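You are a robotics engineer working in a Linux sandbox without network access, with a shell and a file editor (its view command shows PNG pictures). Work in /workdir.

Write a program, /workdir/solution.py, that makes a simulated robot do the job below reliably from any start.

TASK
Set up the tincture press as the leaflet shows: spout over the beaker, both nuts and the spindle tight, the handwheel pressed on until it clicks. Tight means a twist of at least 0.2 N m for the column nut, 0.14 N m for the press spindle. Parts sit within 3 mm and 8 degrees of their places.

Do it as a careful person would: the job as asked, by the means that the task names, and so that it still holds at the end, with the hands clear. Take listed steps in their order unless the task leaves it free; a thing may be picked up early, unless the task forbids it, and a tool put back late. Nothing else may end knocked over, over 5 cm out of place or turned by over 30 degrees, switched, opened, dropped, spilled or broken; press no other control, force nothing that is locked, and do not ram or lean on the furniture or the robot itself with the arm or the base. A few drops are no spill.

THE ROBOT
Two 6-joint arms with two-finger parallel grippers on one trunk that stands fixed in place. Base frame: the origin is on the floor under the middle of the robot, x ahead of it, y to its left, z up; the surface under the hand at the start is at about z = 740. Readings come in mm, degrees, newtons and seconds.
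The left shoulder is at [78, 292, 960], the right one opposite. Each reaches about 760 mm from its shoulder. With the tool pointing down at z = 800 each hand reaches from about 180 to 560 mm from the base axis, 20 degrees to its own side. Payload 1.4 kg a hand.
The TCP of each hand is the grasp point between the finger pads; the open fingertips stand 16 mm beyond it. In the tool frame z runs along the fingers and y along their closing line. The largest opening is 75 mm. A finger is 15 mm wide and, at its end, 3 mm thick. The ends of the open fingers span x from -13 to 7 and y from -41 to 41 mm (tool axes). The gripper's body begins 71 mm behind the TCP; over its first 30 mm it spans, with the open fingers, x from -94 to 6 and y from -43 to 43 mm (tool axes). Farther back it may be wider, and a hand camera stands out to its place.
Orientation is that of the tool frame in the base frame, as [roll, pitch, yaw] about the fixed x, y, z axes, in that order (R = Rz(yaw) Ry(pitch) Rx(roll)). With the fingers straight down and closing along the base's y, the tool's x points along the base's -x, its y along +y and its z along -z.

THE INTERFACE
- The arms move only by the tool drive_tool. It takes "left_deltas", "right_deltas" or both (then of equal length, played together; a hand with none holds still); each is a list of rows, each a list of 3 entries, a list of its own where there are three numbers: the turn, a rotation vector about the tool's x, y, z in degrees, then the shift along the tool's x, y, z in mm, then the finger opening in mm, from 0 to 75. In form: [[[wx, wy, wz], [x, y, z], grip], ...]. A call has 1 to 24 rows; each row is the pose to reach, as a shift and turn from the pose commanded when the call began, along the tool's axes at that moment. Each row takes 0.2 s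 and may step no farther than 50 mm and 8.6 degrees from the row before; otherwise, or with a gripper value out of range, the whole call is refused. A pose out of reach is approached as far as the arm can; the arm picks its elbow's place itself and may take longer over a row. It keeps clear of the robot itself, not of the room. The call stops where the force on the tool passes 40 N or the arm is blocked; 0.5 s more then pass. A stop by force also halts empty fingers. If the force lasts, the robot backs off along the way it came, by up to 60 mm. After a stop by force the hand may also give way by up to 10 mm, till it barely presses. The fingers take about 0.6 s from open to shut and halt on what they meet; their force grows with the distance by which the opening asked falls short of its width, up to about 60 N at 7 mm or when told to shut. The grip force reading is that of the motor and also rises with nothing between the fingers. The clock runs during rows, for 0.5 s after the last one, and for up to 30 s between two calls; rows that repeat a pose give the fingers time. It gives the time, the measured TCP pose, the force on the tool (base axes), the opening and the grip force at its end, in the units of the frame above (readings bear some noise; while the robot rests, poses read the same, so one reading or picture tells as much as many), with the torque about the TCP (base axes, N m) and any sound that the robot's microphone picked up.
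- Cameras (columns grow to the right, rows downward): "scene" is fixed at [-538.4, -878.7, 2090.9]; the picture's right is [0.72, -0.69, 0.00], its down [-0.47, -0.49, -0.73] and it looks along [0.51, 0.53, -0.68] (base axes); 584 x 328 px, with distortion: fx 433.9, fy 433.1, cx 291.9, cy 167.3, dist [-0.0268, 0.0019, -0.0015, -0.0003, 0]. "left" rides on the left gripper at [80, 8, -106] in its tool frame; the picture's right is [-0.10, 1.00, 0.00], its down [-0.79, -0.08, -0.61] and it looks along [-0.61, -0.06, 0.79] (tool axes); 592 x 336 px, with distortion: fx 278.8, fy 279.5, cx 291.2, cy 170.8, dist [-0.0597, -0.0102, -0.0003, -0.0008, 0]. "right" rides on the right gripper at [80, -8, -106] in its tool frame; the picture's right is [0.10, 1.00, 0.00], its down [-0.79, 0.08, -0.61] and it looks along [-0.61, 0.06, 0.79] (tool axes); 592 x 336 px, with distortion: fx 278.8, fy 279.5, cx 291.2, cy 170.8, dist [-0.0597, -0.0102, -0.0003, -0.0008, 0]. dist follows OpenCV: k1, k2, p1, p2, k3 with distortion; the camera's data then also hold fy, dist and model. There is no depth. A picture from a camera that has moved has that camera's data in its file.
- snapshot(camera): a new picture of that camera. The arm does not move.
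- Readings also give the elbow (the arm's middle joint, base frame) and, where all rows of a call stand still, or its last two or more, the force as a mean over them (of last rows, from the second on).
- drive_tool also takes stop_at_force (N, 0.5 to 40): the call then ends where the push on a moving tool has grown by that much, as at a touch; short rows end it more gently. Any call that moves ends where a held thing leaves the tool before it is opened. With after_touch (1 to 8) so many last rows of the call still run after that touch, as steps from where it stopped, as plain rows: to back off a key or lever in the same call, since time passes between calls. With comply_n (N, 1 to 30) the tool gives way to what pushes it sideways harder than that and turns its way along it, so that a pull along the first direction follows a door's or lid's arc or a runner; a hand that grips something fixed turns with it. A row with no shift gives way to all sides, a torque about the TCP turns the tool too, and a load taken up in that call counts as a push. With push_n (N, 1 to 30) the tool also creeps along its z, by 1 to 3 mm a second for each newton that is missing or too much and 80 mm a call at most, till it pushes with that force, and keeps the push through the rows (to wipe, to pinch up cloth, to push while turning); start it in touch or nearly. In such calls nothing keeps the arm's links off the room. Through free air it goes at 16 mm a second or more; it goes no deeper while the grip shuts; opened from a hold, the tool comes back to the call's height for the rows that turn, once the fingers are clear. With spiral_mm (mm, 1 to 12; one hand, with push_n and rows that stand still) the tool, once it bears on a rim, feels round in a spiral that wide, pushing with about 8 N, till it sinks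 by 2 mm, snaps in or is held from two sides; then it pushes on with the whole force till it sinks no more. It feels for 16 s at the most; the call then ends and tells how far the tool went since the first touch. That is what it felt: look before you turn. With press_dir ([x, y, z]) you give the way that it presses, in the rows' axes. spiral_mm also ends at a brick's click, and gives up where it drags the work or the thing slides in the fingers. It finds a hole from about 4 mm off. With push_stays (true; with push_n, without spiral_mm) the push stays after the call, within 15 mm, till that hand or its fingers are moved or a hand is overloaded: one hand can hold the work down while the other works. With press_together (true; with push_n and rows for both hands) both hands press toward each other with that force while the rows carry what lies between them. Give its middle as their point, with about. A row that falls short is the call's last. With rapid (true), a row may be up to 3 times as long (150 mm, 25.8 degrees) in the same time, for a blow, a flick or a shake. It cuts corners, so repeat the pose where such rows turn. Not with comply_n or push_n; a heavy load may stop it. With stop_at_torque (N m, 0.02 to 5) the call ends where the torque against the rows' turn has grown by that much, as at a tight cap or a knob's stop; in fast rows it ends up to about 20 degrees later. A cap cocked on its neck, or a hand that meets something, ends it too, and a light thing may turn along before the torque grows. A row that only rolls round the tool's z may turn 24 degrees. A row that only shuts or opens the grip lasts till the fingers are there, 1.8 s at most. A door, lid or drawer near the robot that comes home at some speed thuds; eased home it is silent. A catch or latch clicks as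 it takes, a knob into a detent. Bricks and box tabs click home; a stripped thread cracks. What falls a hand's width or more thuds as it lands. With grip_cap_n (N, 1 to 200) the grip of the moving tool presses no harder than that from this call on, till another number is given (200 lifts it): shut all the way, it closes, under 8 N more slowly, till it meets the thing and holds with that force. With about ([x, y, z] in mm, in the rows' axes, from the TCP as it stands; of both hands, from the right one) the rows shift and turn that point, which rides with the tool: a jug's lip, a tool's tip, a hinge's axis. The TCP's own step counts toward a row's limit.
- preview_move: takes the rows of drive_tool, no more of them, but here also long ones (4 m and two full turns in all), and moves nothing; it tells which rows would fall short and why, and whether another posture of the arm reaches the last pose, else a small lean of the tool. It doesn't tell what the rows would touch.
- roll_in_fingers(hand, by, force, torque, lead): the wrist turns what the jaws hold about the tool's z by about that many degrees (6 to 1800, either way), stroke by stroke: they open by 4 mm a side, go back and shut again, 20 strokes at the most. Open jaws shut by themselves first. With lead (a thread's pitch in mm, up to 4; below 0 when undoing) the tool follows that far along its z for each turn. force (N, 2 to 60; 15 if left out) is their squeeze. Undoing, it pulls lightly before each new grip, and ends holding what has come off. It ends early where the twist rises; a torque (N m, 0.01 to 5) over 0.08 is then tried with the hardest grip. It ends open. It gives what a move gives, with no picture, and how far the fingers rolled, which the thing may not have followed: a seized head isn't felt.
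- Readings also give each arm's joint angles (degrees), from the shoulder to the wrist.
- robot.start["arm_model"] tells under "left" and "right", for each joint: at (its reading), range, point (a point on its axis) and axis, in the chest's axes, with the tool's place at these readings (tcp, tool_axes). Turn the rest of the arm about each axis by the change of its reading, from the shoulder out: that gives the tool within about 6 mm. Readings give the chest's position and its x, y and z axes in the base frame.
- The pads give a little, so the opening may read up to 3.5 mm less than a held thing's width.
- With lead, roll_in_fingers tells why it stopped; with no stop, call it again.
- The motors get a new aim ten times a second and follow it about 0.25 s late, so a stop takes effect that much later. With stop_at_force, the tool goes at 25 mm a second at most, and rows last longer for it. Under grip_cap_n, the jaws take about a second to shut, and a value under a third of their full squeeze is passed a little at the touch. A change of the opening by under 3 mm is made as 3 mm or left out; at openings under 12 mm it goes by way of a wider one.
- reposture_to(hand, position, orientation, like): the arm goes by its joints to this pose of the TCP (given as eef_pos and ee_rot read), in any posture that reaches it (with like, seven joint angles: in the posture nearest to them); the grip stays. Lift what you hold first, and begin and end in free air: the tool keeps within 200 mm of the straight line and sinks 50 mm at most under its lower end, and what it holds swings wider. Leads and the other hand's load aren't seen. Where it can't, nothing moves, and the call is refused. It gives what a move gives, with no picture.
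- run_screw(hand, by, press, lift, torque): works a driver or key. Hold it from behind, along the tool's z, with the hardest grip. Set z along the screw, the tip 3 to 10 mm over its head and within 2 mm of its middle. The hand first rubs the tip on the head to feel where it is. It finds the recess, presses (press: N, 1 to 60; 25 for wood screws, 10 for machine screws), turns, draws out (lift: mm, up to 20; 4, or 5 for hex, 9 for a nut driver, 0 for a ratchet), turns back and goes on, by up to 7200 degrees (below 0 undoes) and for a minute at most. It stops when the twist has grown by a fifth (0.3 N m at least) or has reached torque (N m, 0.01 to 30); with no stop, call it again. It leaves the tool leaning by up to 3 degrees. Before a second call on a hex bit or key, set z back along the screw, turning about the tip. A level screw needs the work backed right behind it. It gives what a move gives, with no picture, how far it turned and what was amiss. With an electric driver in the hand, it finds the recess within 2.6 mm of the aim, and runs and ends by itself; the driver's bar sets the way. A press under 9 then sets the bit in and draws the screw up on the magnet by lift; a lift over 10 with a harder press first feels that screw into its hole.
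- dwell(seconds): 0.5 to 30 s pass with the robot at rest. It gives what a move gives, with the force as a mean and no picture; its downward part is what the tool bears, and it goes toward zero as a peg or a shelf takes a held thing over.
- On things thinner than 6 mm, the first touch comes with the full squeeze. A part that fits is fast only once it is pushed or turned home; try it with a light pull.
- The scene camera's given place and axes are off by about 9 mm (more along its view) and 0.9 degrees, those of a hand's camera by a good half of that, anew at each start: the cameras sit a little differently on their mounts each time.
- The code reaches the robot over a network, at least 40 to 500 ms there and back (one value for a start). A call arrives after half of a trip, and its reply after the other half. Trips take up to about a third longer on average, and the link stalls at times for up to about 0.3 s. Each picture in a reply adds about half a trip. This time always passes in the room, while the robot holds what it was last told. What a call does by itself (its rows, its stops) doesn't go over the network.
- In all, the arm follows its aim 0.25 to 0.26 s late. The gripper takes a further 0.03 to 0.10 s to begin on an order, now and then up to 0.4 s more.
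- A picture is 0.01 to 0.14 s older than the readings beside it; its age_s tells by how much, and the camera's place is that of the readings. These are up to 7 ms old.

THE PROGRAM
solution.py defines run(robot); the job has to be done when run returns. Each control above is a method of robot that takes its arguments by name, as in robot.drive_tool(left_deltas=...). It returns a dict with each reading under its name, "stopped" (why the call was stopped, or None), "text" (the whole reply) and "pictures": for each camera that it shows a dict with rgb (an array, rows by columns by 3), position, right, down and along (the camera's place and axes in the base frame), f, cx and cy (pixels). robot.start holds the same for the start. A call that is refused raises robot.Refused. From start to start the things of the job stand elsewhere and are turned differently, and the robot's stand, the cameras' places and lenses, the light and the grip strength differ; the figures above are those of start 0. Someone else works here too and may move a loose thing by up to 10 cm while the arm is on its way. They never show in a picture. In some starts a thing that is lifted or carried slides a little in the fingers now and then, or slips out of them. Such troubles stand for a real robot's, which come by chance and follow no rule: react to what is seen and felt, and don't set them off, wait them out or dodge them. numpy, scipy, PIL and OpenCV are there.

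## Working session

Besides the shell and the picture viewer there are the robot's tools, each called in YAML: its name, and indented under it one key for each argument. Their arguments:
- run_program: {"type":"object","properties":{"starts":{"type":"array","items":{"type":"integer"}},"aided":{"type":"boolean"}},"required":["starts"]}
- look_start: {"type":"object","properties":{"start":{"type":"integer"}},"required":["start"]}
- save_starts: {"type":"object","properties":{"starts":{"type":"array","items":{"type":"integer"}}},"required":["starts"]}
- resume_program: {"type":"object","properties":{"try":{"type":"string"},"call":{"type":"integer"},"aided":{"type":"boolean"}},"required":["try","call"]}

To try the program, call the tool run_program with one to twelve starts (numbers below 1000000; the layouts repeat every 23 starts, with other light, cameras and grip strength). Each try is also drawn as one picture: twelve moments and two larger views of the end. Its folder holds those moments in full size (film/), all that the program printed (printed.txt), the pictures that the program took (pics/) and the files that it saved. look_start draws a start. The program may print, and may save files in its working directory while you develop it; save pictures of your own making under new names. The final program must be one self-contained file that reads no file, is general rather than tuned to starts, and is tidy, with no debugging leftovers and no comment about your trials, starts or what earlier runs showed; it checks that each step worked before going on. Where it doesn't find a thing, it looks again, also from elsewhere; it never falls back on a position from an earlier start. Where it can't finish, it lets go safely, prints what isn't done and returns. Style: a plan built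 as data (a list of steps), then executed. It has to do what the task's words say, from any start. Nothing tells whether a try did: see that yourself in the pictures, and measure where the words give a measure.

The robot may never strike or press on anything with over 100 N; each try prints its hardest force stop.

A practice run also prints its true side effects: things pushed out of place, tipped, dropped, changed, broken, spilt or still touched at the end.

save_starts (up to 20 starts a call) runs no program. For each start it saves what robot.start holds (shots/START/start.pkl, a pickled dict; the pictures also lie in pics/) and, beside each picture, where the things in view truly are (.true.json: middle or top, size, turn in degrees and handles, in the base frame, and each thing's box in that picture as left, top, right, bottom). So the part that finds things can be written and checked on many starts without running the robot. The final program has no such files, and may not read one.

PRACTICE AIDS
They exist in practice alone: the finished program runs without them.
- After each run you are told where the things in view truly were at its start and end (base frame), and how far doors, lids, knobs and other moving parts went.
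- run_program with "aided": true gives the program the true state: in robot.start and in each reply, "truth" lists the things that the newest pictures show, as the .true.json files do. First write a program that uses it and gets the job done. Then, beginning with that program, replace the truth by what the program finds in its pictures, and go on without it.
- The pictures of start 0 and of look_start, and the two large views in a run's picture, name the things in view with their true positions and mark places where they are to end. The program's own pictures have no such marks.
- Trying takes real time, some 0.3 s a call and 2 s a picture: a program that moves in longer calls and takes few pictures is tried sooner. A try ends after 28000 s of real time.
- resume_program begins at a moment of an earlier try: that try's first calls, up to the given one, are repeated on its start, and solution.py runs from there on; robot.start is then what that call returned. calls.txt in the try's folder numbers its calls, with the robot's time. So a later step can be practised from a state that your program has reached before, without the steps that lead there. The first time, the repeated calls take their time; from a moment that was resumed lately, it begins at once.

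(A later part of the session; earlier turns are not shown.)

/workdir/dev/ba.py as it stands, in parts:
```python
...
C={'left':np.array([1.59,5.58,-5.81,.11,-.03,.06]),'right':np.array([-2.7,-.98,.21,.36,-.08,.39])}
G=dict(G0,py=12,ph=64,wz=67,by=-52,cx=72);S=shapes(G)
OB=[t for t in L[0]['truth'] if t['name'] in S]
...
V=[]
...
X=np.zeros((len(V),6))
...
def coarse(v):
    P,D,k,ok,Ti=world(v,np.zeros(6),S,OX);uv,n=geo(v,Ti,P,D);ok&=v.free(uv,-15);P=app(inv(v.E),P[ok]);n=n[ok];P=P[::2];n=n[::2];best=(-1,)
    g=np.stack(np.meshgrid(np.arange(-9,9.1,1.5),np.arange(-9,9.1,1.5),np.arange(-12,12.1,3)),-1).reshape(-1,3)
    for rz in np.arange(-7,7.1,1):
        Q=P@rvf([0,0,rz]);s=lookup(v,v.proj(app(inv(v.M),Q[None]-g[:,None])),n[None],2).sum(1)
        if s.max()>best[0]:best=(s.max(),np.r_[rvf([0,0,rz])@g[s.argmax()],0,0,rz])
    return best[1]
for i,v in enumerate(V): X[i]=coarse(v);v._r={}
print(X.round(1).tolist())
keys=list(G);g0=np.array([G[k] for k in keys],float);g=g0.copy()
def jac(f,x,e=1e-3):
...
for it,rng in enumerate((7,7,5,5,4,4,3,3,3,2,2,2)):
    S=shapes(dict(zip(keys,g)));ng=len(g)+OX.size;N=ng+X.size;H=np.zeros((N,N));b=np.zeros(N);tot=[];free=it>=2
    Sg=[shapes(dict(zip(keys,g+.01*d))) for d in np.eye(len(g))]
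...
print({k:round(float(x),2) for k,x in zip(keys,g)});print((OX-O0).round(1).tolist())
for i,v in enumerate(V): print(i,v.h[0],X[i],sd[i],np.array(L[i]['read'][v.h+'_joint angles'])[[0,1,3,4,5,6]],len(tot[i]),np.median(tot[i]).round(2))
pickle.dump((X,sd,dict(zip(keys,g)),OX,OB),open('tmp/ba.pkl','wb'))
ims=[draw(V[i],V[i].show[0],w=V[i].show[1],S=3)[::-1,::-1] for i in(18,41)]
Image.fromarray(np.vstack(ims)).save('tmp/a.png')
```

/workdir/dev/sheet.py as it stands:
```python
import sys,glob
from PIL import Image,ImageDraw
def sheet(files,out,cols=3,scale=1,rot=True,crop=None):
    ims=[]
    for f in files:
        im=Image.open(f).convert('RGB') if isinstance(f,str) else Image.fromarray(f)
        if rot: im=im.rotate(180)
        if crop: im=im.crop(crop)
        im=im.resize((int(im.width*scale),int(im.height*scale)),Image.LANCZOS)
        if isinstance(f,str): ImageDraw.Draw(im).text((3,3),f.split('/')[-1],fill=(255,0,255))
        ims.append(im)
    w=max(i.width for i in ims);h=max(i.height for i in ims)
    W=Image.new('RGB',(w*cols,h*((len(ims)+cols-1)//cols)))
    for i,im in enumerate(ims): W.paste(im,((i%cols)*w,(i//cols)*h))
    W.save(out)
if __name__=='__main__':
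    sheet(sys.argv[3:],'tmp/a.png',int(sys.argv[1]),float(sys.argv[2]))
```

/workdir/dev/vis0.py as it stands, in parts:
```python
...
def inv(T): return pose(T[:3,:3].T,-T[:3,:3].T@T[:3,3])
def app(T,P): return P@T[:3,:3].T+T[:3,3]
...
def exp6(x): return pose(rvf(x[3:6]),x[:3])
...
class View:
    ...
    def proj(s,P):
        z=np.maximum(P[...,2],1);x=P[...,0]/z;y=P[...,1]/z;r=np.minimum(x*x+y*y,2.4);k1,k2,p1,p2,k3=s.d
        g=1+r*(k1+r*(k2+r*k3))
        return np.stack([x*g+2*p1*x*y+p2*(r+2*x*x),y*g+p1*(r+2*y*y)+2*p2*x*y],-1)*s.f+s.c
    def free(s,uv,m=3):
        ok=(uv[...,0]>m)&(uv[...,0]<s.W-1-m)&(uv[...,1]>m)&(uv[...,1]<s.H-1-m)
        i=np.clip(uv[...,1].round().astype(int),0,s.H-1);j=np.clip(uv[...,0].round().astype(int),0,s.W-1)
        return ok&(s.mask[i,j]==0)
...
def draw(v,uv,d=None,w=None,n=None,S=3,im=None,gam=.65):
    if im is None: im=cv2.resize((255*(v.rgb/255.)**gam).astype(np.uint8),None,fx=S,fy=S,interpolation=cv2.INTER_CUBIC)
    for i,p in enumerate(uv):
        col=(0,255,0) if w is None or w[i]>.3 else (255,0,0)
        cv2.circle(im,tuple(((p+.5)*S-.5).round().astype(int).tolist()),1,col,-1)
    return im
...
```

View /workdir/tmp/a.png

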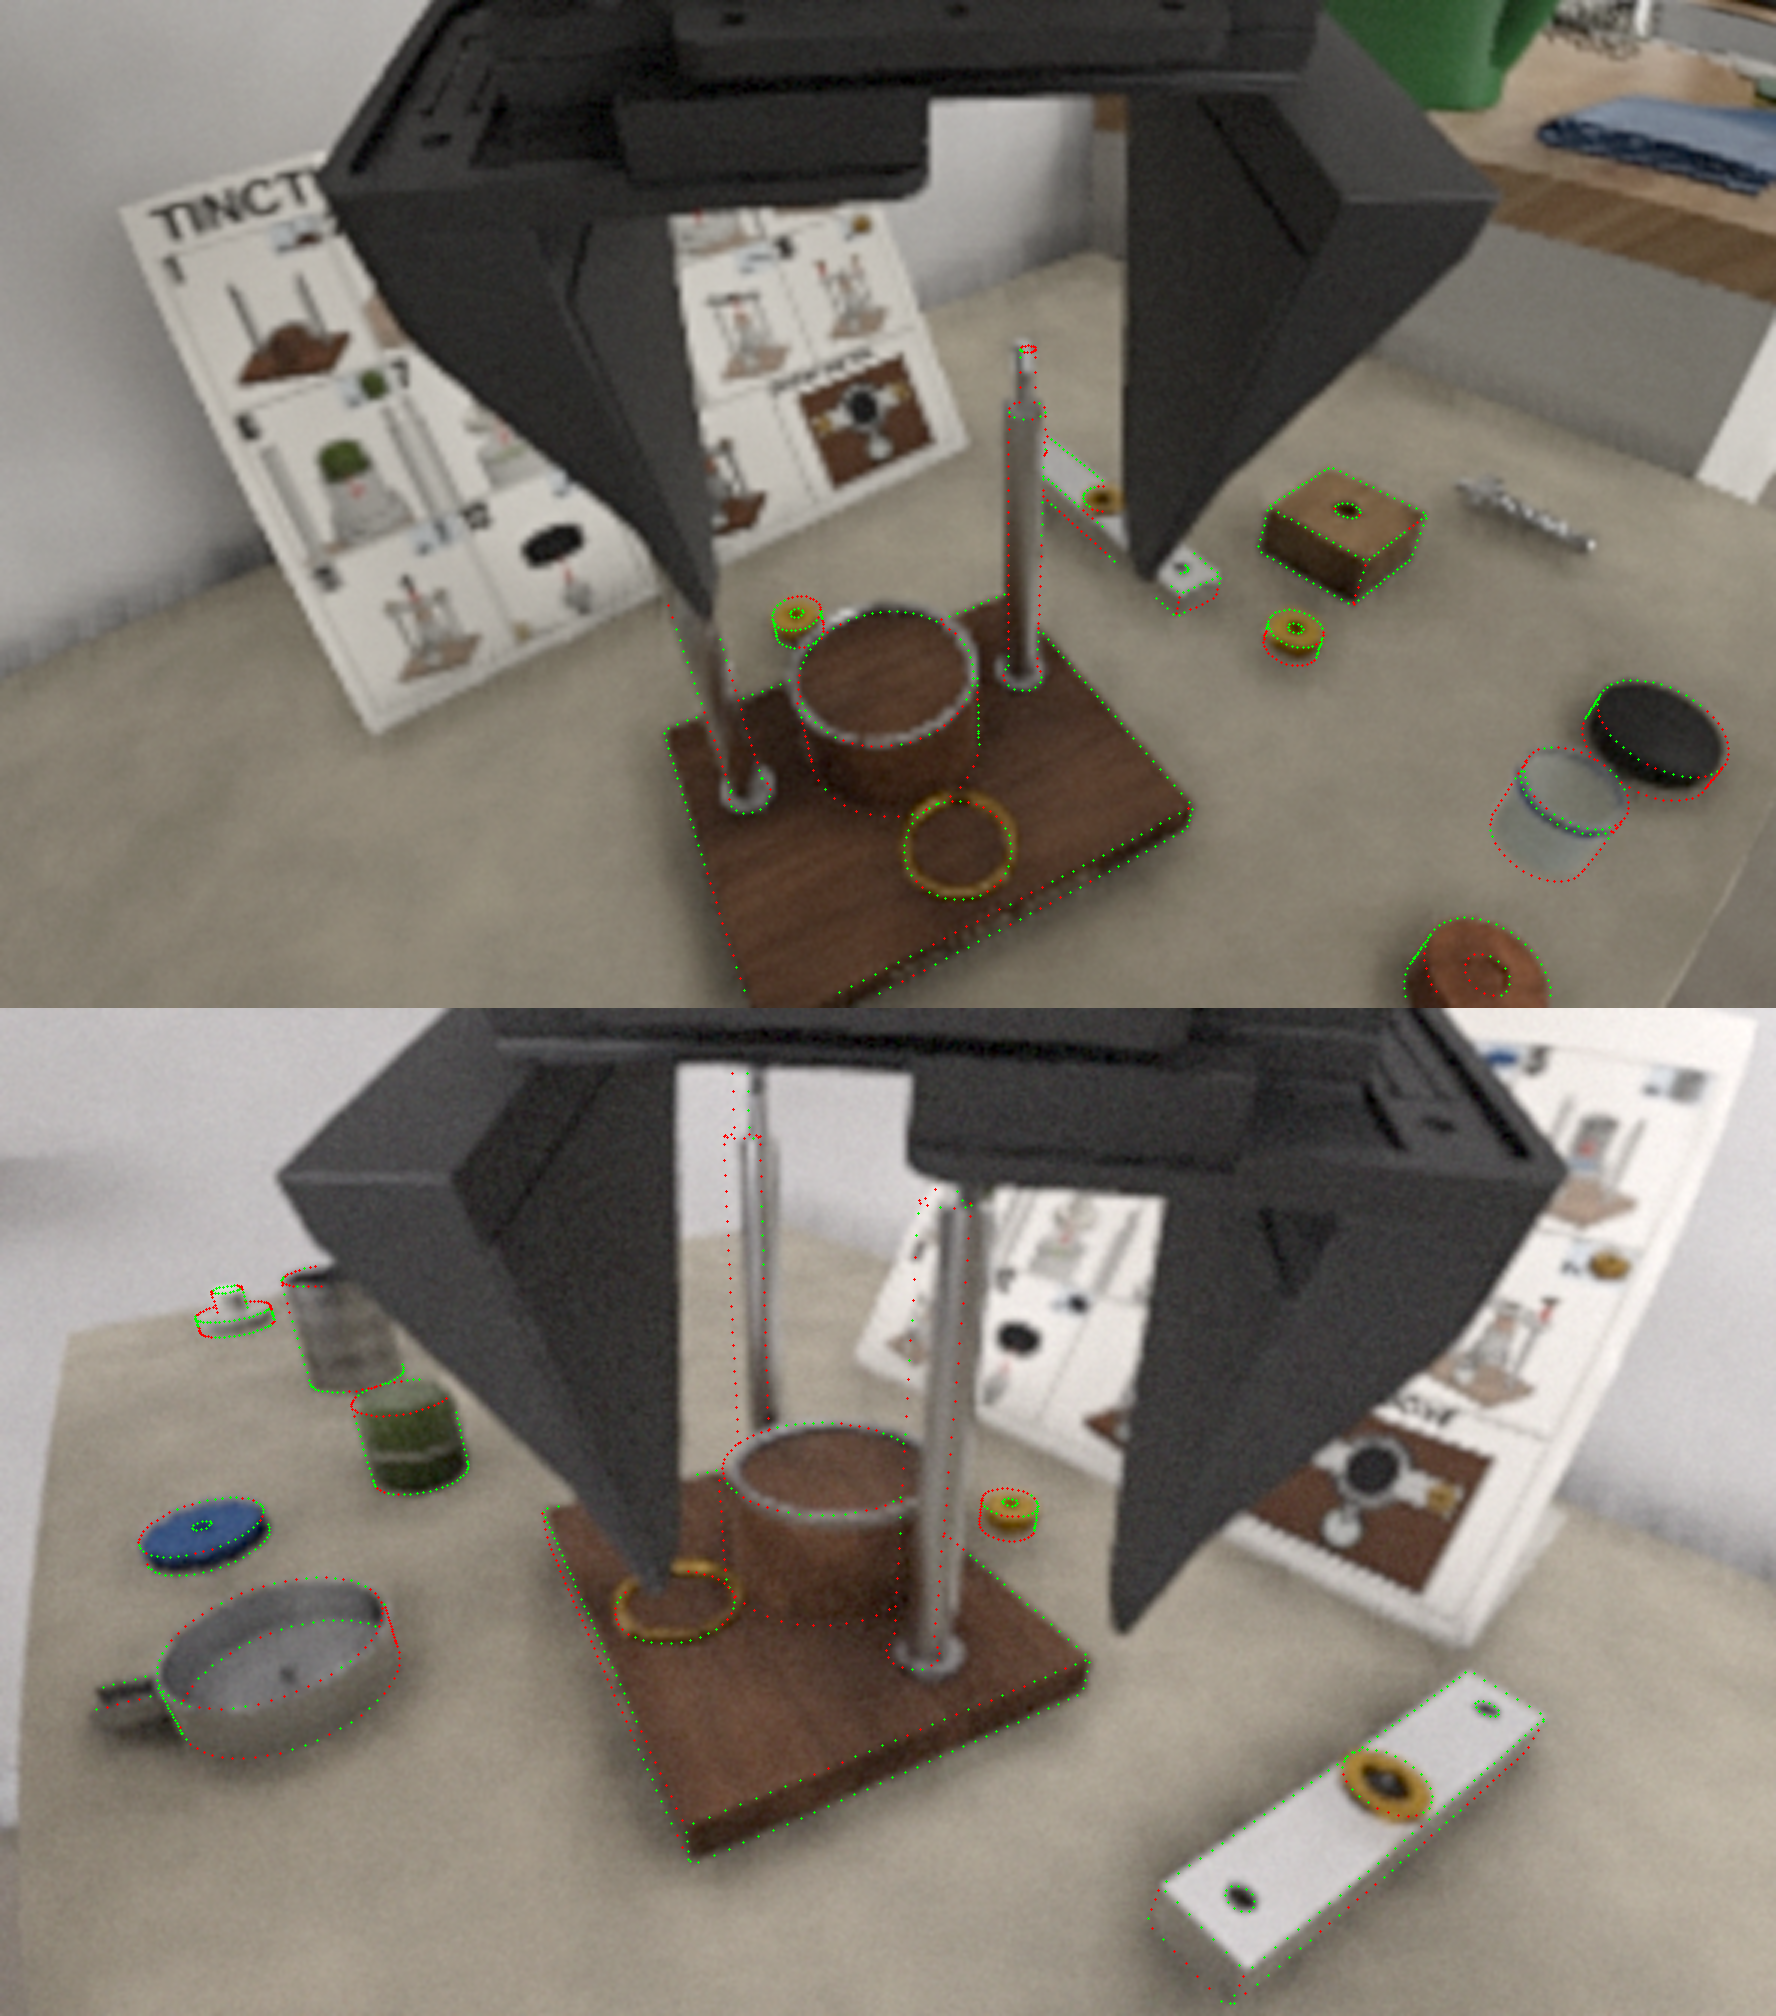

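```bash
cd /workdir; python3 - <<'E'
s=open('dev/ba.py').read()
s=s.replace("G=dict(G0,py=12,ph=64,wz=67,by=-52,cx=72)","G=dict(G0,py=23,ph=64,wz=66,by=-45,cx=72,wr=40.5,cr=8,ch=179,fr=12,fh=21,br=22.5,bwz=19,beak_z=35.5,bar_x=72,spw=6.5)")
s=s.replace("for i,v in enumerate(V): X[i]=coarse(v);v._r={}","X=pickle.load(open('tmp/ba.pkl','rb'))[0]\nfor i in range(21):X[i]=[0,3,-1,-1.5,0,4.6] if i in(1,4,6,11,12,13,15) else X[i]")
s=s.replace("print(X.round(1).tolist())\n","").replace("free=it>=2","free=it>=1")
s=s.replace("for i,v in enumerate(V): print(i,","for i,v in list(enumerate(V))[:21]: print(i,")
s=s.replace("ims=[draw(V[i],V[i].show[0],w=V[i].show[1],S=3)[::-1,::-1] for i in(18,41)]","ims=[draw(V[i],V[i].show[0],w=V[i].show[1],S=3)[::-1,::-1][:,400:1300] for i in(19,41)];ims=[np.hstack(ims)]")
s+="""
from sheet import sheet
cr=[]
for i in (17,19,20,35,39,40,41,26):
    v=V[i];Ti=inv(v.E@exp6(X[i])@v.M)
    for t in OB:
        if t['name']=='column nut':
            p=app(Ti,np.array(t['centre']));u=v.proj(p)
            if v.free(u[None],20)[0] and p[2]<300:
                s_=int(24*279/p[2]);c=cv2.getRectSubPix(v.rgb,(2*s_,2*s_),tuple(u));cr.append(cv2.resize((255*(c/255.)**.6).astype(np.uint8),(300,300),interpolation=cv2.INTER_CUBIC))
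sheet(cr,'tmp/b.png',6)
"""
open('dev/ba.py','w').write(s)
E
time python3 dev/ba.py
```

```text
7 0.901
7 0.725
5 0.54
5 0.511
4 0.491
4 0.486
3 0.466
3 0.461
3 0.457
2 0.422
2 0.415
2 0.411
{'bh': 18.02, 'py': 22.13, 'pr': 42.15, 'ph': 64.0, 'wr': 40.55, 'wz': 65.6, 'cx': 72.73, 'cr': 7.65, 'ch': 178.4, 'sr': 3.67, 'by': -45.5, 'br': 23.11, 'bwz': 19.88, 'fr': 12.36, 'fh': 23.72, 'pis_h': 11.72, 'pis_r': 10.76, 'bas_r': 28.37, 'pan_r': 37.46, 'blk_r': 7.77, 'bar_h': 17.37, 'bush_r': 13.62, 'bar_x': 71.94, 'bar_hr': 4.03, 'rest_r': 7.03, 'plate_r': 4.0, 'beak_z': 35.9, 'pan_y': 11.58, 'nut_r': 3.76, 'spw': 5.0, 'spz': 14.77}
[[1.3, -0.3, 0.5], [-0.5, -0.5, -0.0], [0.1, 0.6, 0.2], [-0.7, 1.5, 0.0], [-0.3, 1.3, 0.0], [0.1, 1.5, 0.0], [-0.7, 1.0, 0.0], [-0.5, -0.2, 0.0], [0.1, -1.2, -0.4], [0.6, -1.4, 0.0], [0.7, -0.3, 0.0], [-0.4, -0.7, 0.0], [0.2, -1.5, 0.1]]
0 l [ 0.3  4.4 -0.4 -1.4 -0.3  4.6] [0.3 0.2 0.3 0.  0.1 0. ] [ 0.   3.9 95.3 70.3 90.3  0.5] 735 0.38
1 l [ 3.9  3.   0.2 -1.1 -0.3  4.4] [0.7 0.3 0.3 0.1 0.2 0. ] [-27.4  12.1  86.   71.7  90.   -1.8] 366 0.39
2 l [-0.9  3.6 -1.9 -2.  -0.2  4.7] [0.3 0.3 0.3 0.  0.1 0. ] [25.1 13.1 85.  67.6 89.5  0.6] 918 0.38
3 l [ 0.2  4.4 -2.  -1.   0.7  4.5] [0.4 0.2 0.4 0.  0.1 0. ] [  4.9  13.5  84.7  67.2  90.9 -34.9] 748 0.42
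4 l [ 0.7  4.  -1.1 -1.2 -0.9  4.7] [0.3 0.4 0.2 0.1 0.1 0. ] [-4.3 14.1 84.6 67.2 89.3 35. ] 376 0.37
5 l [-0.1  3.4 -0.6 -1.4 -0.4  4.4] [0.2 0.2 0.2 0.  0.1 0. ] [-0.4 25.5 89.8 63.9 89.6  0.5] 524 0.4
6 l [-1.   1.1 -0.9 -1.7 -0.4  4.7] [0.5 0.4 0.3 0.2 0.2 0. ] [-5.9 23.6 95.4 62.  89.7 53.1] 179 0.49
7 l [-0.3  4.4 -4.4 -0.9  1.7  4.4] [0.3 0.4 0.5 0.1 0.1 0.1] [  5.9  23.2  96.   61.9  89.6 -53.4] 374 0.41
8 l [-2.5  3.5  0.4 -1.7 -0.6  5. ] [0.2 0.2 0.2 0.  0.1 0. ] [  0.1  20.9 103.9  70.4  90.5  -0.6] 517 0.34
9 l [ 1.9  2.8 -0.9 -1.4 -0.3  4.6] [0.2 0.2 0.2 0.  0.1 0. ] [  0.1  -2.5 128.   25.4  89.7  -0.4] 629 0.56
10 l [ 1.1  2.3 -0.6 -0.9  1.1  4.5] [0.2 0.2 0.3 0.  0.  0. ] [ -2.    6.9 115.1  45.   74.9 -50. ] 767 0.45
11 l [-4.2  3.2 -4.  -1.2 -0.   4.5] [0.6 0.4 0.2 0.2 0.2 0.1] [  1.8   6.6 115.1  45.3 105.   49.7] 259 0.46
12 l [ 3.  -0.9  3.3 -2.5  1.1  2.8] [0.5 0.4 0.5 0.3 0.4 0.1] [-44.2  57.6  54.6  66.8  90.5   0.7] 121 0.45
13 l [ 4.   4.  -3.7 -0.3 -1.4  4.4] [0.3 0.2 0.2 0.1 0.2 0. ] [-19.9  42.7  72.6  63.8  90.    0.5] 176 0.58
14 l [-1.2  2.3 -0.1 -1.3  0.1  4.8] [0.1 0.1 0.1 0.  0.1 0. ] [ 10.   25.  117.6  36.7  89.7  -0.1] 392 0.41
15 l [-1.   1.  -1.2 -1.6 -0.3  4.8] [0.2 0.2 0.1 0.  0.1 0. ] [ 6.1 39.  83.8 56.4 89.8 -0.1] 393 0.41
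16 l [-2.5  4.5 -0.2 -1.8  0.   4.8] [0.1 0.1 0.2 0.  0.1 0. ] [ 32.   32.4 102.   44.8  89.6  -0.9] 464 0.45
17 l [ 0.5  3.8  0.1 -1.8  0.1  4.7] [0.2 0.2 0.2 0.  0.  0. ] [ 22.8  12.2 110.8  33.7  85.2 -10.8] 752 0.5
18 l [-1.9  3.5 -2.  -2.2 -0.3  4.6] [0.3 0.3 0.3 0.1 0.1 0. ] [30.3 22.3 72.  70.1 90.9  4.7] 812 0.36
19 l [-3.1  3.  -1.9 -2.2 -0.3  4.8] [0.3 0.2 0.3 0.  0.1 0. ] [30.4 40.8 43.1 75.3 91.5  4.9] 632 0.36
20 l [ 2.3  2.5 -1.3 -1.9  0.2  4.6] [0.3 0.2 0.2 0.  0.1 0. ] [ 15.   -2.5 131.    4.4  75.3 -12.6] 646 0.42
real	0m56.697s
user	1m43.599s
sys	0m0.174s
```

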